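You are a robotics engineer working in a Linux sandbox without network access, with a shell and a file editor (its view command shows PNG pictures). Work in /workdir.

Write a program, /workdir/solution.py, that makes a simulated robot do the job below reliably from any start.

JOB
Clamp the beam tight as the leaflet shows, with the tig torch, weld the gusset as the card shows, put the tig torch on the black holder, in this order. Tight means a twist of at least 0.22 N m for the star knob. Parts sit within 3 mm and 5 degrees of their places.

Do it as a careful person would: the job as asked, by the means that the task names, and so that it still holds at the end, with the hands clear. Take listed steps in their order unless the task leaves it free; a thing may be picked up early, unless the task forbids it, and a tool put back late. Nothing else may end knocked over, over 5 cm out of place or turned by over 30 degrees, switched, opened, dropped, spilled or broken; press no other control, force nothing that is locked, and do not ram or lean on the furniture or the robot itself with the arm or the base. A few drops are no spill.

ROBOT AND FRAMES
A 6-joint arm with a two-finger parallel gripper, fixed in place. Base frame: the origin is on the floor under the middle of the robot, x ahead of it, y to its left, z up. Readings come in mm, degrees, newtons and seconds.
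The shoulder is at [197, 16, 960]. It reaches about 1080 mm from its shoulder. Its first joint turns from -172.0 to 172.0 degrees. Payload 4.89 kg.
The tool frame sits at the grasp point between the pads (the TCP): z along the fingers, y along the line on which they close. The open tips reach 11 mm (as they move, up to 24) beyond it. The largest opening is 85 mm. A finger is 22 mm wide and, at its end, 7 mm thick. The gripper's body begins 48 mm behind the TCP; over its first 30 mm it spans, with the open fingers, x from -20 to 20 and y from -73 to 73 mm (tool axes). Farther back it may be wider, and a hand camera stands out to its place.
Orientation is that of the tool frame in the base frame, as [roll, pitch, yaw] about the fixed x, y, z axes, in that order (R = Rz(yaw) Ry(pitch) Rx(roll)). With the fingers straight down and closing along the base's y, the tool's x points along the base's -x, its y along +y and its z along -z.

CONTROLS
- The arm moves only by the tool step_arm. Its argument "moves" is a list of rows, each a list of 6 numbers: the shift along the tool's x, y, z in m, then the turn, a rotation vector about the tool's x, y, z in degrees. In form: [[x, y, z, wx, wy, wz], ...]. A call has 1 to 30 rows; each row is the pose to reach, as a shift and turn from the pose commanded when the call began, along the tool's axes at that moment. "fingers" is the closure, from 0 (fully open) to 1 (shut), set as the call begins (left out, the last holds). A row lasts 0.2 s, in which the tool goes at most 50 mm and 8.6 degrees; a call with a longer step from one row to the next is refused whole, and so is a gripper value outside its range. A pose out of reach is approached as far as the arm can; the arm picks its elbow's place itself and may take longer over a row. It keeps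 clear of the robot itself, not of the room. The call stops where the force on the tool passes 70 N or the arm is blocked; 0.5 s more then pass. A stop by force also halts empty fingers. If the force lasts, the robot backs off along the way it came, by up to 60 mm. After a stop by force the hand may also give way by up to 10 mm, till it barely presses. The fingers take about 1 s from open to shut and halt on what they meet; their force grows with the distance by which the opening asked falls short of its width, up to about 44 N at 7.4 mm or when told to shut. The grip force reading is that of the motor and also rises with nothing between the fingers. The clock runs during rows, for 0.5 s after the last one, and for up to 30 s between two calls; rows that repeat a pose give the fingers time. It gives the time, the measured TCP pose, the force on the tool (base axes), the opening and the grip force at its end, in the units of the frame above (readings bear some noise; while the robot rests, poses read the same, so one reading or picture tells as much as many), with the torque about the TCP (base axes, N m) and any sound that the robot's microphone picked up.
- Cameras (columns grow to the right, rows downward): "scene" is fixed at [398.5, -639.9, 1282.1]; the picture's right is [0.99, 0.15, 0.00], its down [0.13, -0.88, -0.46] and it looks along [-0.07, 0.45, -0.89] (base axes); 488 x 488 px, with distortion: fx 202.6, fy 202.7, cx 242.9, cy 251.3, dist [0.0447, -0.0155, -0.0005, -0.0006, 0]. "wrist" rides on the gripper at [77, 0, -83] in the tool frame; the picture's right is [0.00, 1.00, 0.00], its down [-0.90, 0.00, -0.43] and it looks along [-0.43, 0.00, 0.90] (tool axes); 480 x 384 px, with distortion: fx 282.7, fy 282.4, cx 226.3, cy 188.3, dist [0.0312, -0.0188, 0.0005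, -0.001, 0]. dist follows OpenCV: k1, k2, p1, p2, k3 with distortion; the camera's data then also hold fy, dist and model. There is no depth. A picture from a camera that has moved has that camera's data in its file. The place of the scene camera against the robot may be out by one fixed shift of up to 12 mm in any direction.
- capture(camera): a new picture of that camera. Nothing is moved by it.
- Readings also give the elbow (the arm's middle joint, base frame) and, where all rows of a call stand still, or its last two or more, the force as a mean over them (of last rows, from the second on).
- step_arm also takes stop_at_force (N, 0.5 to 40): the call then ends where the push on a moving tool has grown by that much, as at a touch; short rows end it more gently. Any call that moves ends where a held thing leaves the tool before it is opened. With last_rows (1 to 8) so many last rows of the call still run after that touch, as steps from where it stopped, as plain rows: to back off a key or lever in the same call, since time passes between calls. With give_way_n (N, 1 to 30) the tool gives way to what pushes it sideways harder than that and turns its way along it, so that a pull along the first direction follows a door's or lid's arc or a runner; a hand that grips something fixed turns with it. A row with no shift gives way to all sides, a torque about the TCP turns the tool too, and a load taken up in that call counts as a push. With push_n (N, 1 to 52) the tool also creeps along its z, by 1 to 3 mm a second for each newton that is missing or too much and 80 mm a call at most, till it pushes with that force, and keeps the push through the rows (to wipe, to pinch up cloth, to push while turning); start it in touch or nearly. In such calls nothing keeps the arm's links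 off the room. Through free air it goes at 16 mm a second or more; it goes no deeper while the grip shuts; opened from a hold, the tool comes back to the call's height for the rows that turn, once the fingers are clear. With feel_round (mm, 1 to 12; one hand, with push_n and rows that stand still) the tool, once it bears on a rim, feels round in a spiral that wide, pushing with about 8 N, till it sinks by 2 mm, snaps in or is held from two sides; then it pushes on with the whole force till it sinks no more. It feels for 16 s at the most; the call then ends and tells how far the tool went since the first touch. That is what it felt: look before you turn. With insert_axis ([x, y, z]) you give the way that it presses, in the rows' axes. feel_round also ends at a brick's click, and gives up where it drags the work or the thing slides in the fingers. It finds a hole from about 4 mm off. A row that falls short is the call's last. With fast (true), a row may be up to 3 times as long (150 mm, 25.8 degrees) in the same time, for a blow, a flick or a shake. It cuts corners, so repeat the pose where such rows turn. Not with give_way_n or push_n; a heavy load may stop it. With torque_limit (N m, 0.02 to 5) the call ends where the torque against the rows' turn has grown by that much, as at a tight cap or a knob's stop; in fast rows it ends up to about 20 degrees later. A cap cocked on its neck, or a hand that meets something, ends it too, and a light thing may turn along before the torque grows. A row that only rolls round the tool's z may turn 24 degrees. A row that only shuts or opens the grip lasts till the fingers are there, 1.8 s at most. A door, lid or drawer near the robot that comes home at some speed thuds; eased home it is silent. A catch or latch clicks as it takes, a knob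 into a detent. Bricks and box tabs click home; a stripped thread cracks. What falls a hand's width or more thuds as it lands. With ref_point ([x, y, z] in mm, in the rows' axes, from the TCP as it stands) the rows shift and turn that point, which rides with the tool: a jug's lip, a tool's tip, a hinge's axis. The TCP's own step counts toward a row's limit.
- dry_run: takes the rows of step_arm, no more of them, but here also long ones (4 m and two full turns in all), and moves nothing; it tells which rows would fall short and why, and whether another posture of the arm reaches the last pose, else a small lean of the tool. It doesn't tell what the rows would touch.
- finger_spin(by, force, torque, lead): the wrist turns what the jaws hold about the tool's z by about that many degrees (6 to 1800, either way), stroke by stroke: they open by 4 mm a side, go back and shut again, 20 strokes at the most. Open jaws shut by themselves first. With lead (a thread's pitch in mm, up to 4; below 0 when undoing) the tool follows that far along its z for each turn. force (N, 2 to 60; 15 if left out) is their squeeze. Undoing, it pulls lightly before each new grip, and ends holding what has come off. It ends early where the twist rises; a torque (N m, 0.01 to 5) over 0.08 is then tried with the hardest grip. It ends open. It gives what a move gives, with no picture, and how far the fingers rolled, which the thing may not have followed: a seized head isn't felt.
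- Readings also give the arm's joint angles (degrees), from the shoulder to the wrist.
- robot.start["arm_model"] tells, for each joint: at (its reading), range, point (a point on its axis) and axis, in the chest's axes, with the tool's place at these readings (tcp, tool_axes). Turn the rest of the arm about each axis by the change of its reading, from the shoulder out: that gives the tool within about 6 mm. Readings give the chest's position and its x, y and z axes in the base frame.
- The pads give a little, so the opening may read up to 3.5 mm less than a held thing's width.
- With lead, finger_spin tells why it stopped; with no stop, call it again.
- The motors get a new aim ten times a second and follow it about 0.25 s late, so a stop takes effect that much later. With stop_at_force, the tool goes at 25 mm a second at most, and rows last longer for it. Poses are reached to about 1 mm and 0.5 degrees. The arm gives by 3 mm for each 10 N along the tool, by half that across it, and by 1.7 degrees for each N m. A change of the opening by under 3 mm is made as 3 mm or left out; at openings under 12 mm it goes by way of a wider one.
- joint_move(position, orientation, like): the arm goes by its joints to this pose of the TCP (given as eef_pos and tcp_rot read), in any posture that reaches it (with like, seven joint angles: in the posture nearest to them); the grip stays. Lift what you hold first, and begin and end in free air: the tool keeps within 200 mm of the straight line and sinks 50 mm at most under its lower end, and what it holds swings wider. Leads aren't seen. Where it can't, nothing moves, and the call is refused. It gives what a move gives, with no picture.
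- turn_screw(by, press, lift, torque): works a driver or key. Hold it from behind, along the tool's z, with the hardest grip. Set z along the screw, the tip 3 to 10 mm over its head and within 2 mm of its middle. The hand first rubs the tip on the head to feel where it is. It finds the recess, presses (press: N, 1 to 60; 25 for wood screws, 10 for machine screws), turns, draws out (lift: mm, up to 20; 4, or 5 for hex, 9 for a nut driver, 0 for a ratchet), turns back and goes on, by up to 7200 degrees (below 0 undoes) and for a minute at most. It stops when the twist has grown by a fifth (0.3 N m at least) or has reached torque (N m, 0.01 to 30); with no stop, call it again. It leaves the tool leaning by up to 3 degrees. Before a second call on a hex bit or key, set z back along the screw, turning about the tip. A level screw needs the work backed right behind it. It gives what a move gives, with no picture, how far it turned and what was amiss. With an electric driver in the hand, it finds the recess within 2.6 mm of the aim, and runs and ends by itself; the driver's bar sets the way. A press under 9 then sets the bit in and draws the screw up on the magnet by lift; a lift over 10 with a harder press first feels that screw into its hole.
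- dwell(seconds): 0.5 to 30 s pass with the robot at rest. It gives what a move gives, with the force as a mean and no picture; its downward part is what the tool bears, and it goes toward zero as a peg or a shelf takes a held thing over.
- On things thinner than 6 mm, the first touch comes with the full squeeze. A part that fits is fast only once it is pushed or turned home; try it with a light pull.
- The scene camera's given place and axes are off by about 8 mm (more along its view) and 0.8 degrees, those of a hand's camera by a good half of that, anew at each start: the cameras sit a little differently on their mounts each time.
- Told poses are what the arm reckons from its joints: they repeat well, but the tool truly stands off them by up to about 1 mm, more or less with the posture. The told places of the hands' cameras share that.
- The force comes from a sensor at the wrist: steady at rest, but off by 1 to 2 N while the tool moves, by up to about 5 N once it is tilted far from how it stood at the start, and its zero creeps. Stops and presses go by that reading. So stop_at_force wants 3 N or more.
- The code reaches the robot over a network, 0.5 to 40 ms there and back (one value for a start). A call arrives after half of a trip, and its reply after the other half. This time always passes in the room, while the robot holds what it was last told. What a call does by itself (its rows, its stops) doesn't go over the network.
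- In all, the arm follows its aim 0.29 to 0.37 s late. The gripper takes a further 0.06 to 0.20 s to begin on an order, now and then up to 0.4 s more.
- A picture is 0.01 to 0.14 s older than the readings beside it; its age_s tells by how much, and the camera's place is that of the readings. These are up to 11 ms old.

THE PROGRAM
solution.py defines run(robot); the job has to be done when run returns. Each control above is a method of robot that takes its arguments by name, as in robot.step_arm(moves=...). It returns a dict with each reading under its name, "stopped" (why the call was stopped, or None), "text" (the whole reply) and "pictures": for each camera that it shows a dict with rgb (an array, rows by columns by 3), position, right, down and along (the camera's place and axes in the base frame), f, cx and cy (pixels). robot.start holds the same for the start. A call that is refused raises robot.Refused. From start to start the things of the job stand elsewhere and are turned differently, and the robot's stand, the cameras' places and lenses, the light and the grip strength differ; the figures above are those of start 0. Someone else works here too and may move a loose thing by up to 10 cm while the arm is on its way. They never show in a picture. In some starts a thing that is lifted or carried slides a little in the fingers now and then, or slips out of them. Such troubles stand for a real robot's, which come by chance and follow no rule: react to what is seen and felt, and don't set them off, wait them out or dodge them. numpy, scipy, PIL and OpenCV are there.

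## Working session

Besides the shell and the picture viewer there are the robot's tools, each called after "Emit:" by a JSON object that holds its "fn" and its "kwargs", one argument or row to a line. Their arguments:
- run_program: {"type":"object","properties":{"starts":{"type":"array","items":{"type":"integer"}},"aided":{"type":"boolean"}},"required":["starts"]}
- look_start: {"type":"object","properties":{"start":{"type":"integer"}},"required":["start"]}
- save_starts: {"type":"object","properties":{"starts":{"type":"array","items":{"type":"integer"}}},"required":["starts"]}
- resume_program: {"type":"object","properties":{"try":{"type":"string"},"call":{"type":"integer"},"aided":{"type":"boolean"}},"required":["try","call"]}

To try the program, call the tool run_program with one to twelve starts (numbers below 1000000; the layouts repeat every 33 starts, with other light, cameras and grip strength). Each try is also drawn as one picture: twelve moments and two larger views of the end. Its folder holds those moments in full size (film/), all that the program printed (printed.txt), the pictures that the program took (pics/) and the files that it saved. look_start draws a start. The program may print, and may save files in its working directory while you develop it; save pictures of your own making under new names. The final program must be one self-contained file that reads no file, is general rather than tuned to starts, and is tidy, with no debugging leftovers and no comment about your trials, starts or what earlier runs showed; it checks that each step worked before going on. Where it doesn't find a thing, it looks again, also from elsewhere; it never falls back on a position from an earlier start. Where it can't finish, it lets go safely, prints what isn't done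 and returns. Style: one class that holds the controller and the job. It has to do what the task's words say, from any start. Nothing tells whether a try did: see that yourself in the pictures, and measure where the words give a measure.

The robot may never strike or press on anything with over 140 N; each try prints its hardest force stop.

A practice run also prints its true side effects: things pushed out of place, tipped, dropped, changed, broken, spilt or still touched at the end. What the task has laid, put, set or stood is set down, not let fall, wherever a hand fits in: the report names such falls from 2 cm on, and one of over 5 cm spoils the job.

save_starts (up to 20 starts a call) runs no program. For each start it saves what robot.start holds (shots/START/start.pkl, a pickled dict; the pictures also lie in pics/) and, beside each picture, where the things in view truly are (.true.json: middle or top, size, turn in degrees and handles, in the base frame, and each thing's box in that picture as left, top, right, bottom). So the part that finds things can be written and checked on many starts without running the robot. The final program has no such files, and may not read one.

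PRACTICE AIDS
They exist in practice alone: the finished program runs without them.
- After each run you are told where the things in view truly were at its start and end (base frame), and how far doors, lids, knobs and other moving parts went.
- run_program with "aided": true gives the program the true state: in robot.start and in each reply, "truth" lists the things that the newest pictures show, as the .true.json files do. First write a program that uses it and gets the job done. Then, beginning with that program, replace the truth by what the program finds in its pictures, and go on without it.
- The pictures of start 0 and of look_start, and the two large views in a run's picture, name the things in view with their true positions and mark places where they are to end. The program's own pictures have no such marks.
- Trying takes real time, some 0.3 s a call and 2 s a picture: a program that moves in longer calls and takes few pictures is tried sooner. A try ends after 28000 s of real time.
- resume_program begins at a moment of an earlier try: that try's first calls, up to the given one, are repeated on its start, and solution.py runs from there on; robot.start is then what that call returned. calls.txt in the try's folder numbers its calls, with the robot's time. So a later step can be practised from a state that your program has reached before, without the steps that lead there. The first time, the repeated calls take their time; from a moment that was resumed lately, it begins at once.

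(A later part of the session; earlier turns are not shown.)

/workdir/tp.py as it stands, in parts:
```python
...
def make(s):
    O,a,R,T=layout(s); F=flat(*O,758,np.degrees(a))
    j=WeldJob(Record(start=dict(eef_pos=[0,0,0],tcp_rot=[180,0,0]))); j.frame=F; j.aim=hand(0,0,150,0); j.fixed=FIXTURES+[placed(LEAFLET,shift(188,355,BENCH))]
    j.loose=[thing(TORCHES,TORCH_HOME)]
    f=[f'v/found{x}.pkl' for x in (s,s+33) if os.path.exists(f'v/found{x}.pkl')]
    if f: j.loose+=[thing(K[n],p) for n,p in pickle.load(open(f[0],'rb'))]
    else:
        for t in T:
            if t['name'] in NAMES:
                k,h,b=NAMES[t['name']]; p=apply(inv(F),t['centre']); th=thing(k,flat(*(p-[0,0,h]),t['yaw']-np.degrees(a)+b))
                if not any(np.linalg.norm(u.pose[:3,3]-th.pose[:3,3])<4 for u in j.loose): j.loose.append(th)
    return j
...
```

```bash
cd /workdir && sed -n 1,420p src/d_job.py
```

```text
# -------------------------------------------------------------------------------------- the job

CAMERA = np.array([77.0, 0.0, -83.0])
SIGHT = unit([-0.25, 0.0, 0.97])
HOVER = 42.0
SEARCH_AREA = (-262, 215, -500, 590)
PATCHES = np.array(list(product((-138, 92), range(-380, 471, 212))))
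PROBES = [(0, 0)] + [radius * way for radius, count in ((1.6, 4), (3.2, 8)) for way in circle(1, count)]
TIGHT, PITCH = 0.36, 1.25
SEAM_X, SEAM_Z, SEAM_ENDS = -16.0, 25.0, (-45.5, 46.5)
SEAM_MARKS = np.arange(-42.0, 43.0, 2.0)
ARC_GAP, WELD_STEP = 3.2, 1.25


def area_round(point, radius):
    """The part of the bench within a square round a point."""
    sides = np.add.outer(point[:2], (-radius, radius)).ravel()
    return np.clip(sides, np.repeat(SEARCH_AREA[::2], 2), np.repeat(SEARCH_AREA[1::2], 2))


def torch_at(y, height, inset=0.0):
    """The torch's pose with its tip over a point of the seam, or inset from it toward the gusset."""
    return shift(*(SEAM_X + inset, y, SEAM_Z + height) - TORCH_HEAD[:3, 3])


INSPECTION = torch_at(52, 45, -35)


class WeldJob:
    """Holds the arm's state and what is known of the bench, and does the job."""

    def __init__(self, robot):
        self.robot, self.reply = robot, robot.start
        self.frame = np.eye(4)
        self.aim = self.tool()
        self.opening = FULL_OPENING
        self.mounts, self.correction, self.margin, self.grey = [], np.eye(4), 20, np.ones(3)
        self.fixed, self.loose, self.seated, self.load = [], [], [], None
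        self.setbacks, self.surveys_left = [], 3

    # ---- moving

    def tool(self):
        pose = shift(*self.reply["eef_pos"])
        pose[:3, :3] = Rotation.from_euler("xyz", self.reply["tcp_rot"], degrees=True).as_matrix()
        return inv(self.frame) @ pose

    def joints(self, pose):
        return joints_for(self.frame @ pose)

    def send(self, poses, **options):
        """Goes through the poses, one a row, and tells whether it got to the last."""
        for first in range(0, len(poses), 30):
            batch = poses[first:first + 30]
            rows = [(twist(inv(self.aim) @ p) * [0.001, 0.001, 0.001, 1, 1, 1]).tolist() for p in batch]
            self.reply = self.robot.step_arm(moves=rows, **options)
            if self.reply["stopped"] or "out of reach" in self.reply["text"]:
                self.aim = self.tool()
                return False
            self.aim = mean_pose([batch[-1], self.tool()])
        return True

    def glide(self, goal, step=20.0):
        """Moves straight to a pose, by about step mm a row."""
        return self.send(line(self.aim, goal, step))

    def rise(self, height, step=15.0):
        return self.glide(shift(z=height) @ self.aim if self.load else withdrawn(self.aim, height), step)

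    def feel(self, goal, step, force):
        """Moves straight to a pose till the tool meets something, and tells whether it got there."""
        start = self.aim
        if self.send(line(start, goal, step), stop_at_force=force):
            return True
        if "row's line" in self.reply["text"]:
            way = twist(inv(start) @ goal)
            share = twist(inv(start) @ self.tool())[:3] @ way[:3] / (way[:3] @ way[:3])
            self.aim = start @ untwist(share * way)
        return False

    def fingers(self, opening):
        """Opens the fingers that far; 0 shuts them on what is between them."""
        aim = self.aim
        if self.send([aim], fingers=float(np.clip(1 - opening / FULL_OPENING, 0, 1))):
            self.aim = aim
        self.opening = opening or self.reply["width"]

    def things(self, but=None):
        return [t for t in self.loose + self.seated if t is not but]

    def obstacles(self, but=None):
        return self.fixed + [t.body for t in self.things(but)]

    def room(self, tool, opening, shapes):
        """How much room hand and arm have in a pose; below 0 where it is blocked or out of reach."""
        q = self.joints(tool)
        if q is None:
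            return -99.0
        if not shapes:
            return 30.0
        balls, bottom = apply(inv(self.frame), posture(q)[1]), apply(tool, hand_points(round(opening)))[:, 2].min()
        if q[0] < LEAST_PAN or bottom < BENCH + 1.4 or balls[:, 2].min() < BENCH + 70:
            return -5.0
        return min(hand_clearance(tool, opening, shapes), clearance(balls, shapes, ARM_RADIUS))

    def headroom(self, tool, opening, shapes):
        """How much room hand and arm have on the way down to a pose."""
        return min(*(self.room(withdrawn(tool, z), opening, shapes) for z in (20, HOVER)),
                   *(hand_clearance(shift(z=z) @ withdrawn(tool, HOVER), opening, shapes) for z in (28, 58)))

    def carried_points(self):
        return apply(self.load.hold, self.load.kind.shape.samples[::3, :3]) if self.load else np.zeros((0, 3))

    def raised(self, pose, level):
        """The pose lifted till hand and load are above a level, and drawn in or righted as far as reach needs."""
        bottom = apply(pose, np.vstack([hand_points(round(self.opening)), self.carried_points()]))[:, 2].min()
        pose = shift(z=max(level - bottom, 0)) @ pose
        inward, righting = turn(z=self.radial(pose[:3, 3]))[:3, 0] * -10, twist(aligning(pose[:3, 2], -UP))
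        poses = (shift(*inward * k) @ about(pose[:3, 3], untwist(righting * share)) @ pose for share in (0, 0.3, 1) for k in range(12))
        return next((p for p in poses if self.joints(p) is not None), None)

    def swing(self, start, goal):
        """The poses on the way from one pose to another as the joints turn evenly."""
        first, last = self.joints(start), self.joints(goal)
        pace = 28 if self.load else 44
        count = int(max(np.abs(last - first).max() / 8, apart(start, goal)[0] / pace)) + 1
        while True:
            poses = [inv(self.frame) @ posture(q)[0] for q in np.linspace(first, last, count + 1)]
            if all((apart(a, b) < (pace, 8)).all() for a, b in zip(poses, poses[1:])):
                return poses
            count += 1 + count // 8

    def route(self, goal, least=0):
        """The lowest way to a pose that keeps clear of everything: up, across and down. None if there is none."""
        shapes, carried = self.obstacles(), self.carried_points()

        def free(poses, margin):
            return all(self.room(p, self.opening, shapes) > margin and clearance(apply(p, carried), shapes) > 2 * margin for p in poses)

        for level in (30, 45, 60, 80, 110, 140, 190, 260, 330):
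            start, end = self.raised(self.aim, level), self.raised(goal, level)
            if level < least or start is None or end is None:
                continue
            across, down = self.swing(start, end), line(end, goal, 20)
            if free(across + [mean_pose(pair) for pair in zip(across, across[1:])], 10) and free(down, 0):
                return line(self.aim, start, 20) + across[1:] + down + [goal]
        return None

    def travel(self, goal, opening=None):
        """Goes to a pose, and tells whether it got there with what it holds.

        The fingers narrow before the way and widen after it. After a stop the arm tries a higher way, gently.
        """
        if opening is not None and opening < self.opening:
            self.fingers(opening)
        for least, options in ((0, {}), (140, {"stop_at_force": 15})):
            poses = self.route(goal, least)
            if poses is None:
                break
            arrived = self.send(poses, **options)
            if self.dropped():
                return False
            if arrived:
                if opening is not None and opening > self.opening:
                    self.fingers(opening)
                return True
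            self.rise(25)
        return False

    # ---- looking

    def look(self):
        picture = self.robot.capture(camera="wrist")["pictures"]["wrist"]
        told = shift(*picture["position"])
        told[:3, :3] = Rotation.from_matrix(np.array([picture[k] for k in ("right", "down", "along")]).T).as_matrix()
        told = inv(self.frame) @ told
        self.mounts.append(inv(self.tool()) @ told)
        image = straightened(picture)
        view = Record(image=image, edges=image, f=picture["f"], centre=np.array([picture["cx"], picture["cy"]]),
                      pose=told @ self.correction, tool=told @ inv(mean_pose(self.mounts[:40])), opening=self.reply["width"])
        view.free = free_mask(view, self.margin)
        return view

    def radial(self, point):
        """The heading that points from the shoulder to a point."""
        out = np.asarray(point) - apply(inv(self.frame), SHOULDER)
        return np.degrees(np.arctan2(out[1], out[0]))

    def viewpoint(self, point, distance, heading=None, lean=10):
        """A free pose from which the camera sees a point, as near to the heading and lean as can be."""
        heading = self.radial(point) if heading is None else heading
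        options = [(abs(tip) + abs(off) / 2 + more / 3, distance + more, heading + off, lean + tip)
                   for tip in range(-70, 31, 10) for off in (0, -30, 30, -60, 60, -90, 90, -135, 135, 180)
                   for more in (0, 50, 110, 200)]
        shapes = self.obstacles()
        for _, away, toward, slant in sorted(options):
            pose = hand(*point, toward, slant) @ shift(*(-away * SIGHT - CAMERA))
            if -52 < slant < 45 and self.joints(shift(z=30) @ pose) is not None and self.room(pose, FULL_OPENING, shapes) > 20:
                return pose
        return None

    def look_at(self, *targets):
        """Takes a picture of each target (point, distance, heading, lean) that can be seen."""
        poses = [self.viewpoint(*target) for target in targets]
        return [self.look() for pose in poses if pose is not None and self.travel(pose, FULL_OPENING)]

    def find_jig(self):
        bearing = self.radial(self.aim[:3, 3])
        for radius, heading in product((720, 560, 880), sorted((0, -25, 25, -50, 50), key=lambda h: abs(h - bearing))):
            point = apply(flat(SHOULDER[0], 0, 760, heading), (radius, 0, 0))
            for needed, distance in ((3, 420), (6, 380)):
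                found = [jig_from_spots(ring_spots(view, point), view.pose[:3, 3])
                         for view in self.look_at((point, distance, heading))]
                jig, count = found[0] if found else (None, 0)
                if count >= 5:
                    yield jig
                if count < needed:
                    break
                point, heading = jig[:3, 3], yaw_of(jig)

    def move_frame(self, pose):
        self.frame, self.aim = self.frame @ pose, inv(pose) @ self.aim

    def calibrate(self):
        """Makes the jig the frame of all poses, and finds how the camera sits on its mount."""
        for jig in self.find_jig():
            self.move_frame(jig)
            self.fixed, self.loose = FIXTURES + [placed(LEAFLET, shift(165, 355, BENCH))], [thing(TORCHES, TORCH_HOME)]
            views = self.look_at(*(((x, y, 0), *rest) for x, y, *rest in (
                (-10, 140, 300, -90, 0), (-35, 145, 165, -90, 0), (-35, 145, 165, 0, 0), (-10, 140, 215, 0, 25),
                (-35, 145, 165, 90, 0), (-10, 0, 330, 90, -10), (-35, -145, 165, 90, 0), (-35, -145, 165, 0, 0),
                (-10, -140, 215, 0, -25), (-35, -145, 165, -90, 0))))
            found = calibrated(views)
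            if found and found.error < 0.6:
                self.move_frame(found.jig)
                self.correction, self.margin = found.mount, 4
                for view in views:
                    view.pose, view.tool = inv(found.jig) @ view.pose @ found.mount, inv(found.jig) @ view.tool
                    view.free = free_mask(view, self.margin)
                return views
            self.move_frame(inv(jig))
            self.fixed, self.loose = [], []
        raise RuntimeError("the jig wasn't found")

    def missing(self):
        """The kinds of the parts whose whereabouts aren't known, one entry for each part."""
        return [k for k in (*KIT, TORCHES) for _ in range(len(k.places) - sum(t.kind is k for t in self.things()))]

    def scan(self, area, rows, columns, distance, slant=0):
        """Takes pictures all over an area of the bench."""
        xs, ys = (lo + (np.arange(n) + 0.5) / n * (hi - lo) for lo, hi, n in zip(area[::2], area[1::2], (rows, columns)))
        points = [(x, y, BENCH) for k, x in enumerate(xs) for y in ys[::-1 if k % 2 else 1]]
        return self.look_at(*((p, distance, self.radial(p) + slant, 10 - abs(slant) / 3) for p in points))

    def survey(self, views=(), upset=False):
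        """Looks over the whole bench for the missing parts; again and from elsewhere if some stay missing."""
        views = list(views)
        for columns, distance, slant in ((7, 300, 0), (8, 230, 50)):
            views += self.scan(SEARCH_AREA, 3, columns, distance, slant)
            if not views:
                raise RuntimeError("the camera can't be brought over the bench")
            self.grey, self.fixed = bench_grey(views), FIXTURES + [leaflet_in(views)]
            found = find_parts(views, SEARCH_AREA, self.missing(), self.things(), self.fixed, self.grey)
            self.loose += [thing(part.kind, part.pose, upset) for part in found]
            if not self.missing():
                return

    def account_for(self, of_kind):
        """If a part of this kind has gone missing, looks over the whole bench and then closely, patch by patch."""
        while of_kind in self.missing():
            if not self.surveys_left:
                raise RuntimeError(f"a {of_kind.name} isn't to be found")
            self.surveys_left -= 1
            patches = sorted(PATCHES, key=lambda point: np.linalg.norm(point - self.aim[:2, 3]))
            self.survey(upset=True)
            for point in patches:
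                if of_kind in self.missing():
                    self.search_round(of_kind, point, [], upset=True)

    def close_views(self, part, count):
        """Takes count pictures of a part from near by: of both ends of a long one, and low into the ends of a rib."""
        middle = middle_of(part)
        if part.kind.long:
            across = self.radial(middle) + wrap(yaw_of(part.pose @ turn(z=90)) - 90 - self.radial(middle), 180)
            return self.look_at(*((apply(part.pose, (0, y, 12)), 185, across + side, lean)
                                  for y in (-140, 140) for side, lean in ((-35, -8), (35, 30))))
        sides = [(self.radial(middle) + side, lean) for side, lean in ((-70, -12), (70, -12), (0, -20), (0, 35))[:count]]
        if part.kind is RIBS and part.upset:
            along = yaw_of(part.pose @ turn(z=90))
            sides = [(along, -40), (along + 90, -25), (along + 180, -40), (along - 90, -25)]
        return self.look_at(*((middle, 165, heading, lean) for heading, lean in sides))

    def search(self, of_kind, area, views, anywhere):
        """Finds one part that isn't accounted for in an area of these views."""
        found = find_parts(views, area, [of_kind], self.things(), self.fixed, self.grey, anywhere) if views else []
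        self.loose += found
        return found[0] if found else None

    def search_round(self, of_kind, point, views, upset):
        """Takes more pictures round a point and finds a part there; one that isn't known to be upset first on the bench."""
        views = views + self.scan(area_round(point, 125 + of_kind.reach / 2), 2, 2 + of_kind.long, 260)
        found = None if upset else self.search(of_kind, area_round(point, 125), views, anywhere=False)
        return found or self.search(of_kind, area_round(point, 125), views, anywhere=True)

    def forget(self, part):
        self.loose = [t for t in self.loose if t is not part]

    def locate(self, part):
        """Measures a loose part from near by, and if it is gone looks for it round about. Gives it as found, or None."""
        of_kind, middle, doubtful = part.kind, middle_of(part), part.upset or fallen(part.pose)
        views = self.close_views(part, 4 if doubtful else 2)
        self.forget(part)
        if doubtful:
            found = self.search(of_kind, area_round(middle, 45 if part.upset else 15), views, part.upset)
        else:
            fit = refined(views, of_kind, part.pose, self.obstacles(), self.grey)
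            found = thing(of_kind, fit.pose) if fit.sure and fit.support > 0.45 else None
            self.loose += [found] if found else []
        near_by = found is not None
        found = found or self.search_round(of_kind, middle, views, part.upset)
        if found:
            found.measured = part.measured + 1 if np.linalg.norm(middle_of(found) - middle) < 4 else int(near_by and not doubtful)
        return found

    # ---- planning

    def fit_cost(self, tool, width, gaps, part, shapes, least=1.2):
        """How tight it is for the hand to come down round a part, and the opening for it; None if it can't."""
        if any(self.joints(shift(z=z) @ tool) is None for z in (-4, 0, 52)):
            return None
        options = []
        for gap in gaps:
            opening = min(max(width + 2 * gap, 14), FULL_OPENING)
            room = self.room(tool, opening, shapes)
            if room < least - 1.2 - gaps[0]:
                break
            if room > least and hand_clearance(tool, opening, [part]) > 1.2:
                room = min(room, self.headroom(tool, opening, shapes))
                if room > least:
                    options.append((0.6 * max(4.5 - room, 0) + 0.25 * (gaps[0] - gap), opening))
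            if options and options[-1][0] < 0.01:
                break
        setbacks = sum((apart(tool, pose) < (20, 15)).all() for pose in self.setbacks)
        return min(((cost + 2 * setbacks, opening) for cost, opening in options), default=None)

    def taking(self, part, grip, shapes):
        """How tight it is to take a part with a grip, and the opening for it; None if it can't be done."""
        if not hasattr(grip, "taking"):
            gaps, least = ((7, 4.5, 2.5, 1.5), -4) if part.wedged else ((7, 4.5, 2.5), 1.2)
            grip.taking = self.fit_cost(grip.tool, grip.span, gaps, part.body, shapes, least)
            if grip.skew and grip.taking and overlap(thing(part.kind, grip.tool @ grip.hold), shapes) > 0:
                grip.taking = None
        return grip.taking

    def plan(self, part, options, places, shapes, parking=False):
        """The best of the grips that takes a part to one of the places, or None. parking: it isn't to stay there."""
        best, known, most_tilt = None, {}, 65 if parking else 3 if part.kind is KNOBS else 60
        for grip in options:
            if best and grip.cost + 0.4 >= best.cost:
                break
            ends = [(place, place @ inv(grip.hold)) for place in places]
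            ends = [(place, tool) for place, tool in ends if tool[2, 2] < 0 and tilt(tool) < most_tilt]
            if not ends or not self.taking(part, grip, shapes):
                continue
            start = self.joints(grip.tool)
            roll = 0 if start is None else start[5]
            for place, tool in ends:
                q = self.joints(tool)
                if q is None:
                    continue
                cost = grip.cost + grip.taking[0] + (tilt(tool) / 30) ** 2 + (abs(roll) + abs(q[5]) + abs(q[5] - roll)) / 900
                if best and cost >= best.cost:
                    continue
                key = tool.round(1).tobytes()
                if key not in known:
                    known[key] = self.fit_cost(tool, grip.width, (4, 2.5), placed(part.kind.shape, place), shapes)
                if known[key] and (not best or cost + known[key][0] < best.cost):
                    best = Record(part=part, grip=grip, opening=grip.taking[1], place=place, release=known[key][1],
                                  cost=cost + known[key][0], parking=parking)
        return best

    def plan_seating(self, part, place, shapes, most_grips=None):
        return self.plan(part, islice(grips(part), most_grips), [place @ t for t in part.kind.turns], shapes)

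    def free_spots(self, part, rest):
        """The poses in which a part could be laid on the open bench, the handiest first.

        A part that has yet to be righted needs more room round it.
        """
        shapes, shoulder, middle = self.obstacles(but=part), apply(inv(self.frame), SHOULDER), middle_of(part)
        spots = level_grid(-210, 160, -460, 560, BENCH, 30).reshape(-1, 3)
        far = np.linalg.norm((spots - shoulder)[:, :2], axis=1)
        effort = np.linalg.norm(spots - middle, axis=1) + 6 * np.maximum(np.abs(far - 660) - 170, 0)
        if fallen(rest):
            effort -= [6 * clearance(spot[None] + 8 * UP, shapes, 70) for spot in spots]
        for spot in spots[np.argsort(effort)]:
            if clearance(spot[None] + 8 * UP, shapes, 20) < 25:
                continue
            for yaw in sorted(range(-180, 180, 30), key=abs):
                laid = thing(part.kind, flat(*spot, yaw) @ rest)
                if edge_room(laid) > (40 if fallen(part.pose) else 12) and overlap(laid, shapes) < -20:
                    yield laid.pose

    def parkings(self, part, rest, shapes):
        """The plans that lay a part on the open bench in one way, the handiest first."""
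        def suits(grip):
            tool = rest @ inv(grip.hold)
            return (tool[2, 2] < -0.43 and apply(tool, hand_points(grip.width + 5))[:, 2].min() > 1.5
                    and self.taking(part, grip, shapes))

        skews = (0,) if part.kind is PINS and not fallen(part.pose) or part.kind.long else (0, -15, 15, -30, 30)
        options = list(islice(filter(suits, grips(part, skews, 2.5)), 20))
        spots = islice(self.free_spots(part, rest), 150 if options else 0)
        return filter(None, (self.plan(part, options, [place], shapes, parking=True) for place in spots))

    def plan_righting(self, part, shapes):
        """A plan that lays a fallen part down nearer to upright, or None."""
        if part.kind.props and tilt(part.pose) > 45:
```

```bash
cd /workdir && sed -n 421,821p src/d_job.py; cat src/z_main.py
```

```text
            props = [pose for pose in part.kind.props if overlap(thing(part.kind, pose), [t.body for t in self.things(but=part)]) < -12]
            return self.plan(part, grips(part), props, shapes, parking=True)
        return next((plan for rest in landings(part)[:-1] for plan in self.parkings(part, rest, shapes)), None)

    def plan_parking(self, part, suits):
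        """A plan that rights a part or else lays it elsewhere on the open bench, where that suits; or None."""
        shapes = self.obstacles(but=part)
        plans = (plan for plan in self.parkings(part, landings(part)[-1], shapes)
                 if apart(plan.place, part.pose)[0] > 40 and suits(thing(part.kind, plan.place), shapes))
        return self.plan_righting(part, shapes) or next(plans, None)

    def plan_drag(self, part, onward_from):
        """A plan that slides a part under the shut fingertips to where there is a good plan onward, or None."""
        if part.kind in (PINS, TORCHES) or np.abs(part.pose[2, :3]).max() < 0.985:
            return None
        shapes, best = self.obstacles(but=part), None
        top = np.r_[middle_of(part)[:2], np.vstack(part.body.corners)[:, 2].max()]
        yaw = yaw_of(part.pose @ turn(z=90)) - 90
        tools = [hand(*top, yaw + heading, lean) @ shift(11 * np.sign(lean), 0, -tip_depth(0))
                 for lean in (0, 10, -10, 20, -20, 30, -30, 40, -40) for heading in range(0, 360, 30)]
        rooms = [min(self.room(t, 0, shapes), self.headroom(t, 0, shapes)) for t in tools]
        tools = sorted(((tilt(t) / 30) ** 2 + 0.6 * max(8 - room, 0), k, t) for k, (t, room) in enumerate(zip(tools, rooms)) if room > 3)
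        ways = [turn(z=a)[:3, 1] for a in (yaw, yaw + 180, *range(0, 360 * (not part.kind.long), 30))]
        brink = min(12, edge_room(part) - 0.5)
        for distance in range(20, 341 if part.kind.long else 201, 20):
            moves = [(way, thing(part.kind, shift(*way * distance) @ part.pose)) for way in ways]
            moves = [(way, moved) for way, moved in moves if edge_room(moved) > brink and overlap(moved, shapes) < -2]
            ways, effort = [way for way, _ in moves], 2.5 + distance / 100
            if not tools or best and best.cost < effort + tools[0][0] + 0.5:
                break
            for way, moved in moves:
                onward = onward_from(moved, shapes)
                for tightness, _, tool in tools if onward else ():
                    cost, end = effort + tightness + onward.cost, shift(*way * distance) @ tool
                    if best and cost >= best.cost:
                        break
                    if self.headroom(end, 0, shapes) > 3 and all(self.room(p, 0, shapes) > 3 for p in line(tool, end, 10)):
                        best = Record(part=part, grip=None, start=tool, end=end, place=moved.pose, cost=cost)
        return best

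    def plan_toward(self, place, parts):
        """A plan that seats one of these parts or, where that is tight or can't be done, one that eases it."""
        parts = sorted(parts, key=lambda t: (fallen(t.pose), not t.measured, apart(t.pose, place)[0]))
        of_kind = parts[0].kind

        def leads_on(laid, shapes):
            return self.plan_seating(laid, place, shapes) or self.plan_righting(laid, shapes)

        def leads_on_easily(laid, shapes):
            return leads_on(laid, shapes) if fallen(laid.pose) else self.plan_seating(laid, place, shapes, 30)

        def gap(other):
            return clearance(apply(other.pose, other.kind.inner), [part.body for part in parts], 40) + 40

        plans = []
        for plan in filter(None, (self.plan_seating(part, place, self.obstacles(but=part)) for part in parts)):
            plans.append(plan)
            if plan.cost < 1.5 or plan.part.measured:
                break
        if not plans:
            plans += islice(filter(None, (self.plan_parking(part, leads_on) for part in parts)), 1)
        if not plans or min(p.cost for p in plans) > 4.5 and not of_kind.long:
            plans += islice(filter(None, (self.plan_drag(part, leads_on_easily) for part in parts)), 1)
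        if not plans:
            neighbours = sorted((t for t in self.loose if t.kind not in (of_kind, TORCHES) and gap(t) < 55), key=gap)
            plans += islice(filter(None, (self.plan_parking(t, lambda laid, _: gap(laid) > 65) for t in neighbours)), 1)
        return min(plans, key=lambda p: p.cost, default=None)

    def next_move(self, of_kind, place):
        """The next plan toward filling a place. Whatever lies loose on the jig is dealt with first."""
        for stray in filter(on_jig, self.loose):
            plan = self.plan_toward(place, [stray]) if stray.kind is of_kind else self.plan_parking(stray, lambda *_: True)
            if plan:
                return plan
        return self.plan_toward(place, [t for t in self.loose if t.kind is of_kind])

    # ---- handling

    def dropped(self):
        """Tells whether the load has left the fingers, and if so finds it again."""
        if not self.load or abs(self.reply["width"] - self.load.width) < 5 and "left the tool" not in self.reply["text"]:
            return False
        of_kind, pose, self.load = self.load.kind, self.tool() @ self.load.hold, None
        print(f"The {of_kind.name} slipped out of the fingers.")
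        self.opening = self.reply["width"]
        self.rise(HOVER)
        falling = (thing(of_kind, shift(z=-3 * k) @ pose, upset=True) for k in range(300))
        self.loose.append(next(t for t in falling if lowest(of_kind.shape, t.pose) < BENCH + 2 or overlap(t, self.obstacles()) > 0))
        self.locate(self.loose[-1])
        return True

    def take(self, plan):
        """Takes a part up, after a last look at it. If that fails, it is located anew."""
        part, grip = plan.part, plan.grip
        if not self.travel(withdrawn(grip.tool, HOVER), plan.opening):
            self.setbacks.append(grip.tool)
            return False
        fit = self.sight(part, leeway(part.kind, part.pose))
        distance, angle = apart(fit.pose, part.pose)
        still_there = fit.sure and distance < 3.5 and angle * part.kind.reach < 250
        if still_there or part.measured > 1:
            tool = fit.pose @ inv(part.pose) @ grip.tool if still_there and not (part.kind.long or fallen(part.pose)) else grip.tool
            self.glide(withdrawn(tool, HOVER - 12))
            self.feel(tool, 4, 7)
            if apart(self.tool(), tool)[0] < 3:
                self.fingers(0)
                if abs(self.reply["width"] - grip.width) < 3:
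                    x, _, z = (inv(self.tool()) @ tool)[:3, 3]
                    self.load = Record(kind=part.kind, hold=shift(x, 0, z) @ grip.hold, width=self.reply["width"])
                    self.load.marks = None if part.kind.long else landmarks(self.look(), part.kind.shape, self.load.hold)
                    self.forget(part)
                    self.rise(32, 8)
                    return not self.dropped()
                self.fingers(plan.opening)
            self.setbacks.append(tool)
            self.rise(HOVER)
        self.locate(part)
        return False

    def drag(self, plan):
        """Presses on a part with the shut fingertips, slides it along the bench and locates it anew."""
        part = plan.part
        if self.travel(shift(z=HOVER) @ plan.start, 0):
            self.glide(shift(z=10) @ plan.start)
            self.feel(shift(z=-4) @ plan.start, 2, 4)
            if abs((self.tool() - plan.start)[2, 3]) < 2.5:
                self.send(line(self.aim, shift(*(plan.end - plan.start)[:3, 3]) @ self.aim, 4), push_n=9, stop_at_force=20)
                self.forget(part)
                part = thing(part.kind, shift(*(self.tool() - plan.start)[:2, 3]) @ part.pose, part.upset)
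                self.loose.append(part)
            self.rise(HOVER)
        self.locate(part)

    def stand_up(self, bar):
        """Pushes the foot of a bar that leans on the side of its rack, till it stands on edge."""
        starts = [hand(RACK_SIDE - 44, bar.pose[1, 3], BENCH + 2 + tip_depth(0), heading) for heading in (0, 180)]
        start = next((pose for pose in starts if self.room(pose, 0, self.obstacles(but=bar)) > 2), None)
        if start is not None and self.travel(shift(z=HOVER) @ start, 0):
            if self.feel(start, 4, 5):
                self.feel(shift(x=27) @ start, 2, 20)
                self.glide(shift(x=-8) @ self.aim, 4)
            self.rise(HOVER)

    def sight(self, part, spread):
        """Fits a part to one new picture."""
        view = self.look()
        view = dimmed(view) if part.kind is PINS and fallen(part.pose) else view
        return examine([view], part.kind, part.pose, spread, self.obstacles(but=part), self.grey)

    def slid(self):
        """Looks whether the load has slid between the pads, and if so allows for it."""
        load = self.load
        slide = slide_in_hand(self.look(), load.marks) if load.marks else None
        if slide is not None:
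            load.hold, load.marks.hold = slide @ load.hold, slide @ load.marks.hold
        return slide is not None

    def over(self, place, height):
        """The tool's pose that holds the load at a height above a place."""
        return shift(z=height) @ place @ inv(self.load.hold)

    def height(self, place):
        return (self.tool() @ self.load.hold)[2, 3] - place[2, 3]

    def lower(self, place, enough):
        """Lowers the load till it bears, giving way to the sides; tells whether it got near enough to its place."""
        goal = self.over(place, -4)
        for _ in range(5):
            before = self.height(place)
            self.feel(goal, 1.5, 6)
            if self.height(place) < enough or self.height(place) > before - 0.6:
                break
            goal = shift(z=-4 - self.height(place)) @ self.tool()
        return self.height(place) < enough

    def release(self, place, opening, upset):
        """Lets go of the load and draws the hand up. Gives the part as it should lie."""
        part, self.load = thing(self.load.kind, place, upset), None
        self.fingers(max(opening, self.reply["width"]))
        self.rise(HOVER, 8)
        return part

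    def put(self, plan):
        """Brings the load to its place and sets it down. Gives the part, or None if it is lost or still held."""
        of_kind, place = self.load.kind, plan.place
        entry = 4 if plan.parking and of_kind is not TORCHES else of_kind.entry
        if not self.travel(self.over(place, entry + 20)):
            return None
        enough = 12 if plan.parking or of_kind is KNOBS else min(entry / 2, 4)
        for x, y in PROBES:
            if self.slid() and self.room(self.over(place, 2), self.opening, self.obstacles()) < 0:
                break
            self.feel(self.over(shift(x, y) @ place, entry + 3), 4, 10)
            down = self.lower(shift(x, y) @ place, enough)
            if self.dropped():
                return None
            if down or self.height(place) < min(0.55 * entry, 13.5) or plan.parking and of_kind is not TORCHES:
                plan.parking = plan.parking or of_kind is KNOBS and not self.tighten(place)
                return self.release(place, plan.release, plan.parking and plan.part.upset)
            blocked = self.height(place) > entry + 4
            self.rise(entry + 12 if blocked else entry + 3 - self.height(place), 8)
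            if blocked:
                break
        self.setbacks.append(self.over(place, 0))
        return None

    def put_aside(self):
        """Lays the load on the open bench, or failing that on what is below it. The torch goes on its holder."""
        if not self.load or self.dropped():
            return
        self.slid()
        part = thing(self.load.kind, self.tool() @ self.load.hold, upset=self.load.kind is not TORCHES)
        grip = Record(tool=self.tool(), hold=self.load.hold, width=self.load.width, cost=0, taking=(0, self.opening))
        spots = chain([TORCH_HOME] * (part.kind is TORCHES), *(islice(self.free_spots(part, rest), 200) for rest in landings(part)[::-1]))
        plans = (self.plan(part, [grip], [shift(z=lift) @ spot], self.obstacles(), parking=True) for spot in spots for lift in (0, 5, 10))
        for plan in islice(filter(None, plans), 12):
            laid = self.put(plan)
            if not self.load:
                self.loose += [laid] if laid else []
                return
        self.feel(shift(z=-300) @ self.aim, 5, 6)
        self.loose.append(self.release(self.tool() @ self.load.hold, self.load.width + 8, upset=True))

    def tighten(self, place):
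        """Runs the held knob down its stud till the twist says that it is tight, and tells whether it did."""
        self.send([self.aim] * 3, push_n=15, feel_round=4)
        upright = self.over(place, self.height(place))
        for _ in range(4):
            self.reply = self.robot.finger_spin(by=1080, force=25, torque=TIGHT, lead=PITCH)
            self.aim = self.tool()
            if "rose to the torque" in (self.reply["stopped"] or ""):
                return True
            drop = self.reply.get("fingers rolled", 0) / 360 * PITCH
            upright = shift(z=-drop) @ about(place[:3, 3], turn(z=yaw_of(self.aim) - yaw_of(upright))) @ upright
            self.glide(upright)
        return False

    def sits(self, part):
        """Looks whether a part that was just let go sits in its place."""
        if part.kind is KNOBS:
            view = self.look()
            fit = max((examine([view], KNOBS, shift(z=z) @ part.pose @ turn(z=yaw), [0.4, 0.4, 2, 0, 0, 10], self.fixed, self.grey)
                       for z in (0, 3, 6) for yaw in (0, 20, 40)), key=lambda f: f.support)
            return fit.support > 0.35 and fit.pose[2, 3] < part.pose[2, 3] + 2
        fit = self.sight(part, leeway(part.kind, part.pose))
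        if fit.support < 0.45 or (apart(fit.pose, part.pose) > (2.2, 3)).any():
            fit = refined(self.close_views(part, 4), part.kind, part.pose, self.obstacles(), self.grey)
        return fit.support > 0.42 and (apart(fit.pose, part.pose) < (2.6, 4)).all()

    def try_harder(self, of_kind):
        """Where no part of a kind can be taken: measures one anew, or else lets the fingers brush its neighbours."""
        part = min((t for t in self.loose if t.kind is of_kind), key=lambda t: (t.wedged, t.measured))
        if part.wedged:
            raise RuntimeError(f"no {of_kind.name} can be taken")
        if part.measured:
            part.wedged = True
        else:
            self.locate(part)

    def install(self, of_kind, place):
        """Brings one part of a kind to a place in the jig."""
        for _ in range(30):
            self.account_for(of_kind)
            plan = self.next_move(of_kind, place)
            if plan is None:
                self.try_harder(of_kind)
                continue
            if not plan.part.measured and (plan.part.kind.long or plan.part.upset or fallen(plan.part.pose) or plan.cost > 1.5):
                self.locate(plan.part)
                continue
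            if plan.grip is None:
                self.drag(plan)
                continue
            part = self.put(plan) if self.take(plan) else None
            self.put_aside()
            if part and not plan.parking and self.sits(part):
                self.seated.append(part)
                return
            if part:
                part.upset = part.upset or not plan.parking
                self.loose.append(part)
                if any(plan.place is pose for pose in BARS.props):
                    self.stand_up(part)
                self.locate(part)
        raise RuntimeError(f"the {of_kind.name} wouldn't go into its place")

    # ---- the job

    def clamp(self):
        """Builds the beam in the leaflet's order, the places farthest from the arm first."""
        shoulder = inv(self.frame) @ shift(*SHOULDER)
        for of_kind in KIT:
            for place in sorted(of_kind.places, key=lambda p: -apart(p, shoulder)[0]):
                self.install(of_kind, place)

    def plan_welding(self, torch):
        """A grip on the torch with which the arm reaches the whole seam and the holder, camera toward the head if it can."""
        stations = [torch_at(SEAM_ENDS[0], 0), torch_at(SEAM_ENDS[1], 0), INSPECTION]
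        for options in ([g for g in grips(torch) if g.hold[0, 1] > 0.9], grips(torch)):
            options = [g for g in options if all(self.joints(p @ inv(g.hold)) is not None for p in stations)]
            plan = self.plan(torch, options, [TORCH_HOME], self.obstacles(but=torch))
            if plan:
                return plan
        raise RuntimeError("the tig torch can't be taken")

    def seam_brightness(self):
        """How bright the seam is at each of its marks, against the steel beside it."""
        view = self.look()
        strips = [[(SEAM_X + x, y, SEAM_Z) for y in SEAM_MARKS] for x in (-1, 0, 1, -9, 7)]
        light = sample(view.image, project(view, strips)).mean(2)
        return light[:3].mean(0) / light[3:].mean(0)

    def touch(self, y, inset):
        """Lowers the tip onto the gusset's edge by small steps. Gives the height at which it bears, or None."""
        forces = []
        for height in (16, 13, 10, 8, 6, *range(4, -7, -1)):
            self.send([self.over(torch_at(y, height, inset), 0)] * 4)
            forces.append(self.reply.get("mean force", self.reply["wrist_force"])[2])
            if forces[-1] > np.median(forces) + 1.1:
                return self.height(torch_at(y, 0))
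        return None

    def run_bead(self, first, last, attempt):
        """Touches the seam, lifts the tip, leads it from first to last and lifts it away.

        Tells whether it did. A torch that seems to have slid in the fingers is at first not used.
        """
        y, inset, wary = min(first + 2.5 + attempt, last - 4), 2 + attempt / 4, attempt < 2
        if not self.travel(self.over(torch_at(y, 16, inset), 0)) or self.slid() and wary:
            return False
        level = self.touch(y, inset)
        rows = []
        if level is not None and not (wary and abs(level) > 3):
            lifted, start, end = (self.over(torch_at(at, level + ARC_GAP), 0) for at in (y - 1, first, last))
            rows = [lifted] + line(lifted, start, WELD_STEP) + line(start, end, WELD_STEP) + [end]
        away = rows[-1] if rows else self.aim
        self.send(rows + [shift(z=15) @ away, shift(z=30) @ away])
        return not self.dropped() and bool(rows)

    def take_torch(self):
        for _ in range(8):
            self.account_for(TORCHES)
            torch = next(t for t in self.loose if t.kind is TORCHES)
            if not torch.measured:
                self.locate(torch)
            elif (apart(torch.pose, TORCH_HOME) > (5, 8)).any():
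                self.install(TORCHES, TORCH_HOME)
                self.loose.append(self.seated.pop())
            else:
                plan = self.plan_welding(torch)
                if self.take(plan):
                    return plan
        raise RuntimeError("the tig torch couldn't be taken")

    def weld(self):
        """Welds the seam, and goes again over any stretch that a picture shows to be bare."""
        plan, before, attempt = None, None, 0
        for _ in range(14):
            plan = plan if self.load else self.take_torch()
            if not self.travel(self.over(INSPECTION, 0)):
                continue
            brightness = self.seam_brightness()
            before = brightness if before is None else before
            bare = SEAM_MARKS[brightness < before + 0.15]
            if not len(bare):
                return plan
            if attempt == 6:
                break
            if not self.run_bead(max(bare[0] - 6, SEAM_ENDS[0]), min(bare[-1] + 6, SEAM_ENDS[1]), attempt):
                self.put_aside()
            attempt += 1
        raise RuntimeError("the seam couldn't be welded")

    def put_torch_back(self, plan):
        torch = self.put(plan)
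        if torch and self.sits(torch):
            self.seated.append(torch)
        else:
            self.loose += [torch] if torch else []
            self.put_aside()
            self.install(TORCHES, TORCH_HOME)

    def let_go(self):
        """Lays down what is held, and lifts the hand clear."""
        self.put_aside()
        self.fingers(FULL_OPENING)
        self.rise(90)

    def run(self):
        steps = ["clamping the beam", "welding the gusset", "putting the tig torch on its holder"]
        try:
            self.survey(self.calibrate())
            self.clamp()
            steps.pop(0)
            plan = self.weld()
            steps.pop(0)
            self.put_torch_back(plan)
            print("The beam is clamped, the gusset is welded and the tig torch is on its holder.")
        except (RuntimeError, self.robot.Refused) as trouble:
            print(f"Stopped because {trouble}. Not done: {', '.join(steps)}.")
        self.let_go()


def run(robot):
    WeldJob(robot).run()
```

```bash
cd /workdir && export OMP_NUM_THREADS=1 && python3 -c "
import pickle
d=pickle.load(open('v/leaf0.pkl','rb')); print(type(d)); print(d if not hasattr(d,'bounds') else d.bounds)
"; ls v/leaf*.pkl | wc -l; ls v/found*.pkl | wc -l; cat t33.py; cat src/dev.py
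```

```text
<class 'types.SimpleNamespace'>
[[[176.23825499 123.04923351 -18.        ]
  [556.24964766 638.52427526 287.        ]]]
33
36
from st import *
import sys,glob
TN={'locating pin':PINS,'channel rib':RIBS,'gusset':GUSSETS,'clamp strap':STRAPS,'star knob':KNOBS,'tig torch':TORCHES}
def true(v,k,hold):
    mid=apply(v.frame@v.tool@hold,k.middle)
    c=[t for t in v.truth or () if 'centre' in t and TN.get(t['name']) is k and np.linalg.norm(np.array(t['centre'])-mid)<40]
    return ((v.frame@v.tool)[:3,:3].T@(np.array(c[0]['centre'])-mid),c[0]['tilt'],np.degrees(np.arccos((v.tool@hold)[2,2]))) if c else (np.zeros(3),0,0)
n=0; T=0
for run in sys.argv[1:]:
    marks=None
    for e in pickle.load(open(f'{run}/log.pkl','rb')):
        if not e['tag'].startswith(('grasped','held')) or e['hold'] is None: continue
        k=KINDS[e['tag'].split(' ',1)[1]]
        if k.long: continue
        v=view_of(e)
        if e['tag'].startswith('grasped'): marks=landmarks(v,k.shape,v.hold); hold=v.hold; continue
        if marks is None: continue
        t0=time.time(); s=slide_in_hand(v,marks); T+=time.time()-t0; n+=1
        if s is not None: hold=s@hold; marks.hold=s@marks.hold
        d,a,b=true(v,k,hold)
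        if s is not None or abs(a-b)>3 or np.abs(d).max()>3: print(run[5:],v.call,k.name,'slide',None if s is None else twist(s)[[0,2,4]],'left',d,a,round(b),flush=True)
print(n,T/n)

import pickle,time,traceback
np.set_printoptions(suppress=True,linewidth=200,precision=1)
NAMES={'locating pin':(PINS,22.5,0),'short square tube':(TUBES,12.5,90),'flat bar':(BARS,12.5,90),'channel rib':(RIBS,12.5,0),'gusset':(GUSSETS,13,90),'clamp strap':(STRAPS,6,0),'star knob':(KNOBS,12.5,0)}
KINDS={k.name:k for k in KIT+(TORCHES,)}
def pz(p): return np.r_[p[:3,3],yaw_of(p),np.degrees(np.arccos(np.clip(p[2,2],-1,1)))]
class Dev(WeldJob):
    def __init__(s,robot):
        super().__init__(robot); s.log=[]; s.tag=''; s.truth=robot.start.get('truth'); s.ncall=0; s.states={}
        class R:
            def __getattr__(_,k):
                f=getattr(robot,k)
                if not callable(f) or k=='Refused': return f
                def g(**a):
                    o=f(**a); s.ncall+=1
                    if k=='capture': s.truth=o.get('truth'); s.pic=o['pictures'][a['camera']]
                    elif k!='step_arm' or o['stopped'] and "row's line" not in o['text'] or 'push_n' in a or 'heard' in o['text'] or 'sound' in o['text'] or 'reach' in o['text']: s.say('   reply',k,' | '.join(l for l in o['text'].split('\n') if not l.startswith(('chest','elbow','joint','t:','wrist_torque','grip_f'))))
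                    return o
                return g
        s.robot=R(); s.out=open('dev.txt','w')
        g=globals(); ex,rf=examine,refined
        g['DEBUG']=lambda *a:s.say(' .',*a) if s.tag.startswith('loc') and float(a[5].split()[0])>0.3 else None
        def ex2(views,k,pose,*a,**kw):
            f=ex(views,k,pose,*a,**kw); s.fit=(pose,f); return f
        g['examine']=ex2
    def say(s,*a): print(f'[{s.ncall} t={s.reply["t"]:.0f}]',*a,file=s.out,flush=True)
    def fitmsg(s,frame=None):
        p,f=s.fit; d=twist(inv(p)@f.pose); return f'd{d} sup {f.support:.2f} col {f.colour:.2f} seen {f.seen:.0f}'
    def look(s):
        v=super().look()
        s.log.append(dict(tag=s.tag,call=s.ncall,pic=s.pic,pose=v.pose,tool=v.tool,opening=v.opening,frame=s.frame,truth=s.truth,hold=s.load.hold if s.load else None,part=getattr(s,'cur',None),things=[(t.kind.name,t.pose) for t in s.things()]))
        return v
    def checkpoint(s):
        s.states[s.ncall]=dict(frame=s.frame,aim=s.aim,opening=s.opening,mounts=s.mounts[:40],correction=s.correction,grey=s.grey,leaflet=s.fixed[-1],loose=[(t.kind.name,t.pose) for t in s.loose],seated=[(t.kind.name,t.pose) for t in s.seated])
    def restore(s,d):
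        for k in('frame','aim','opening','mounts','correction','grey'): setattr(s,k,d[k])
        s.loose,s.seated=([thing(KINDS[n],p) for n,p in d[k]] for k in('loose','seated')); s.margin=4; s.fixed=FIXTURES+[d['leaflet']] if 'leaflet' in d else FIXTURES+[placed(LEAFLET,shift(188,355,BENCH))]
    def dump(s): pickle.dump(s.log,open('log.pkl','wb')); pickle.dump(s.states,open('states.pkl','wb'))
    def calibrate(s):
        if RESUME: s.restore(RESUME); return None
        s.tag='cal'; v=super().calibrate(); s.say('cal',twist(s.correction),twist(s.frame)); return v
    def survey(s,views=(),upset=False):
        if views is None: return
        s.tag='survey'; t0=time.time(); super().survey(views,upset); s.say('survey missing',s.fixed[-1].corners[0][[0,3],0],[k.name for k in s.missing()],[(t.kind.name,pz(t.pose)) for t in s.loose if tilt(t.pose)>3],round(time.time()-t0))
    def install(s,k,place):
        if any(t.kind is k and apart(t.pose,place)[0]<3 for t in s.seated): return
        s.checkpoint(); s.say('=====',k.name,place[:2,3]); return super().install(k,place)
    def weld(s):
        s.checkpoint(); s.say('===== weld'); return super().weld()
    def next_move(s,k,place):
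        t0=time.time(); p=super().next_move(k,place)
        if p and p.grip is None: s.say('plan PUSH',pz(p.part.pose),pz(p.place),pz(p.start),f'c{p.cost:.1f} {time.time()-t0:.0f}s')
        elif p: s.say('plan','PARK '+str(pz(p.place)) if p.parking else '',p.part.kind.name,pz(p.part.pose),f'c{p.cost:.1f} lean {tilt(p.grip.tool):.0f}/{tilt(p.place@inv(p.grip.hold)):.0f} skew {p.grip.skew} open {p.opening:.0f}/{p.release:.0f} {time.time()-t0:.0f}s')
        return p
    def locate(s,part):
        s.tag='loc '+part.kind.name; s.cur=(part.kind.name,part.pose); old=list(s.loose); t0=time.time(); r=super().locate(part)
        new=[t for t in s.loose if not any(t is o for o in old)]
        s.say('locate',part.kind.name,pz(part.pose),'->',f'm{r.measured}' if r and r.measured else 'WIDE','upset' if part.upset else '',[pz(t.pose) for t in new],f'{time.time()-t0:.0f}s',s.fitmsg()); return r
    def sight(s,part,spread):
        s.cur=(part.kind.name,part.pose); f=super().sight(part,spread); s.say(' ',s.tag,s.fitmsg()); return f
    def take(s,plan):
        s.tag='hover '+plan.part.kind.name; r=super().take(plan)
        s.say('  take',r,s.reply['width'],*(('hold dev',twist(s.load.hold@inv(plan.grip.hold))) if r else ())); return r
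    def true_hold(s):
        L=s.load; mid=apply(s.frame@s.tool()@L.hold,L.kind.middle)
        c=[t for t in s.truth or () if 'centre' in t and np.linalg.norm(np.array(t['centre'])-mid)<40 and (NAMES.get(t['name'],[TORCHES if 'torch' in t['name'] else None])[0] is L.kind)]
        return f"true {(s.frame@s.tool())[:3,:3].T@(np.array(c[0]['centre'])-mid)} tilt {c[0]['tilt']}/{tilt(s.tool()@L.hold):.0f}" if c else ''
    def slid(s):
        s.tag='held '+s.load.kind.name; h=s.load.hold
        if s.load.kind.long: s.look()
        r=super().slid(); s.say('  held',twist(s.load.hold@inv(h)),f'w {s.reply["width"]}',s.true_hold(),'CHANGED' if r else ''); return r
    def fingers(s,o):
        super().fingers(o)
        if o==0 and s.tag.startswith('hover'): s.tag='grasped'+s.tag[5:]
    def rise(s,h,*a):
        if s.load and s.tag.startswith('grasped'):
            if s.load.kind.long: s.look()
            m=s.load.marks; s.say('  grasped',f'sup {m.support:.2f} n {m.seen:.0f}' if m else 'nomarks',f'w {s.reply["width"]}',s.true_hold()); s.tag='lift'
        return super().rise(h,*a)
    def seam_brightness(s):
        s.tag='seam'; b=super().seam_brightness(); s.say('  seam',(b*100).round().astype(int).tolist()); return b
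    def touch(s,*a):
        r=super().touch(*a); s.say('  touch',a,r,s.reply.get('mean force'),(s.tool()@s.load.hold@TORCH_HEAD)[:3,3]); return r
    def tighten(s,place):
        r=super().tighten(place); s.say('  TIGHT',r,'h %.1f'%s.height(place)); return r
    def feel(s,goal,step,force):
        r=super().feel(goal,step,force)
        if not r: s.say('   felt at',(s.tool()-goal)[:3,3],'F',s.frame[:3,:3].T@s.reply['wrist_force'],'T',(s.frame[:3,:3].T@s.reply['wrist_torque']*100).round())
        return r
    def lower(s,place,enough):
        r=super().lower(place,enough); s.say('  lower',r,twist(inv(place)@s.tool()@s.load.hold)); return r
    def sits(s,part):
        s.tag='sits '+part.kind.name; r=super().sits(part)
        if not r or s.log[-1]['call']!=s.ncall or s.opening==85: s.say('  SITS',r,s.fitmsg())
        return r
    def put_torch_back(s,plan):
        super().put_torch_back(plan); s.tag='end'; s.look_at(((-10,0,25),150,0,0),((-10,0,25),260,0,-20))
RESUME=None
def run(robot):
    a=Dev(robot)
    try: a.run()
    except Exception: a.say(traceback.format_exc()); raise
    finally: a.dump()
```

```bash
cd /workdir && export OMP_NUM_THREADS=1 && sed -i "s|j.fixed=FIXTURES+\[placed(LEAFLET,shift(188,355,BENCH))\]|j.fixed=FIXTURES+[pickle.load(open(f'v/leaf{s}.pkl','rb'))]|" tp.py && grep -n leaf tp.py && (timeout 560 python3 tp.py 18 20 4 24 0 2 6 8 10 12 14 16 22 26 28 30 32 > v/tp_a.txt 2>&1 & timeout 560 python3 tp.py 11 13 9 1 3 5 7 15 17 19 21 23 25 27 29 31 > v/tp_b.txt 2>&1; wait); cat v/tp_a.txt v/tp_b.txt
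```

```text
7:    j=WeldJob(Record(start=dict(eef_pos=[0,0,0],tcp_rot=[180,0,0]))); j.frame=F; j.aim=hand(0,0,150,0); j.fixed=FIXTURES+[pickle.load(open(f'v/leaf{s}.pkl','rb'))]
18 14s  flat bar[-92. -33.] c7.5 l0/0 sk0 gap7.0 2s | strap[ -76. -277.] c2.2 l30/30 sk0 gap7.0 1s | FAIL strap [array([ 195., -345.,  -12.])]
20 6s  PARK pin[-98.  24.] c0.3 l10/4 sk0 gap7.0 2s | pin[-180.  470.] c7.1 l40/50 sk0 gap7.0 1s
4 9s  PARK pin[114. 193.] c0.0 l0/0 sk0 gap7.0 1s | pin[-120.  350.] c6.6 l50/40 sk0 gap7.0 1s | strap[  45. -404.] c2.1 l30/30 sk0 gap7.0 1s | PUSH strap[-101. -213.] by [-20.  35.] l0 c3.2 2s | PARK star knob[ 133. -314.] c3.3 l35/35 sk0 gap7.0 1s
24 13s  PARK pin[108.  72.] c0.4 l0/0 sk0 gap7.0 2s | pin[150.  80.] c7.6 l30/60 sk0 gap7.0 1s | PARK rib[ 82. 232.] c3.7 l23/23 sk0 gap7.0 4s | strap[ -73. -335.] c2.0 l20/20 sk0 gap4.5 0s
0 6s  flat bar[-101.  -80.] c5.4 l10/10 sk0 gap7.0 1s | PUSH strap[-230. -320.] by [  0. 120.] l0 c3.8 2s
2 7s  pin[-98.  76.] c9.1 l30/52 sk0 gap7.0 1s | square tube[-174.  108.] c1.9 l10/10 sk0 gap4.5 0s | PUSH strap[ -79. -310.] by [ 17. -10.] l0 c2.9 2s | PARK star knob[  44. -343.] c3.2 l35/35 sk0 gap7.0 0s
6 4s  PARK star knob[ 141. -331.] c1.2 l23/23 sk0 gap7.0 0s
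8 6s  PUSH strap[ -84. -255.] by [ 17. -10.] l0 c3.0 2s
10 5s  pin[-10. 233.] c9.4 l30/60 sk0 gap2.5 1s
12 5s  strap[ -82. -274.] c4.0 l20/20 sk0 gap2.5 1s
14 4s  PARK star knob[  76. -270.] c0.0 l2/2 sk0 gap7.0 0s
16 5s  pin[ 73. 225.] c7.0 l30/54 sk0 gap7.0 2s
22 21s  PUSH strap[-102. -266.] by [ 4. 60.] l0 c8.1 15s | PUSH strap[ -99. -206.] by [-20.  35.] l0 c3.1 2s | PARK strap[  98. -316.] c3.0 l20/20 sk15 gap10.3 0s
26 3s  PARK star knob[  88. -238.] c0.1 l3/2 sk0 gap7.0 0s
28 4s  
30 8s  PARK pin[102. 438.] c0.3 l0/0 sk0 gap7.0 1s | pin[-90. 530.] c7.1 l40/50 sk0 gap7.0 1s | PUSH strap[  78. -366.] by [-87.  50.] l30 c5.0 2s | PARK star knob[  89. -265.] c1.5 l15/15 sk0 gap7.0 0s
32 15s  PUSH strap[-100. -384.] by [ 35. -20.] l0 c3.2 13s
11 12s  PARK pin[102. 126.] c0.2 l0/0 sk0 gap7.0 3s | pin[150. 140.] c6.7 l60/30 sk0 gap7.0 2s | flat bar[-39. 218.] c7.6 l2/0 sk0 gap4.5 1s | PUSH strap[ 174. -163.] by [ 0. 40.] l10 c3.5 1s | PARK star knob[ 133. -331.] c0.5 l15/15 sk0 gap7.0 0s
13 4s  pin[ 35. 438.] c7.6 l30/60 sk0 gap7.0 1s | strap[  87. -240.] c2.2 l30/30 sk0 gap7.0 0s | PARK star knob[148. -52.] c0.1 l5/5 sk0 gap7.0 0s | PARK star knob[  -9. -437.] c0.2 l8/8 sk0 gap7.0 0s
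9 4s  
1 5s  pin[-163.   30.] c3.5 l30/31 sk0 gap7.0 2s | strap[ -61. -273.] c2.2 l20/20 sk0 gap2.5 0s
3 3s  star knob[-210. -286.] c1.9 l0/0 sk0 gap7.0 0s
5 5s  PARK star knob[157. -37.] c3.1 l20/20 sk0 gap7.0 0s
7 4s  flat bar[-34. 225.] c1.7 l0/0 sk0 gap3.0 0s
15 3s  PARK star knob[  75. -355.] c0.1 l5/5 sk0 gap7.0 0s
17 4s  PARK star knob[  63. -295.] c1.2 l23/23 sk0 gap7.0 0s
19 3s  
21 4s  PARK rib[137. 343.] c2.4 l25/25 sk0 gap7.0 1s | PARK star knob[ 151. -104.] c0.6 l15/15 sk0 gap7.0 0s
23 6s  PUSH strap[ -71. -217.] by [  0. -20.] l10 c3.1 2s
25 3s  
27 7s  PUSH strap[-226. -296.] by [ 23. 118.] l0 c4.0 3s | PARK star knob[  69. -390.] c0.7 l12/13 sk0 gap7.0 0s
29 4s  
31 12s  PARK pin[-171.  139.] c0.1 l0/0 sk0 gap7.0 2s | pin[-120.  500.] c7.1 l40/50 sk0 gap7.0 1s | flat bar[-101. -127.] c2.8 l20/20 sk0 gap3.0 1s | strap[  -7. -367.] c2.4 l30/30 sk0 gap7.0 0s | PARK strap[ 106. -262.] c7.2 l38/37 sk30 gap15.1 2s | PARK star knob[ -21. -271.] c0.1 l5/5 sk0 gap7.0 0s
```

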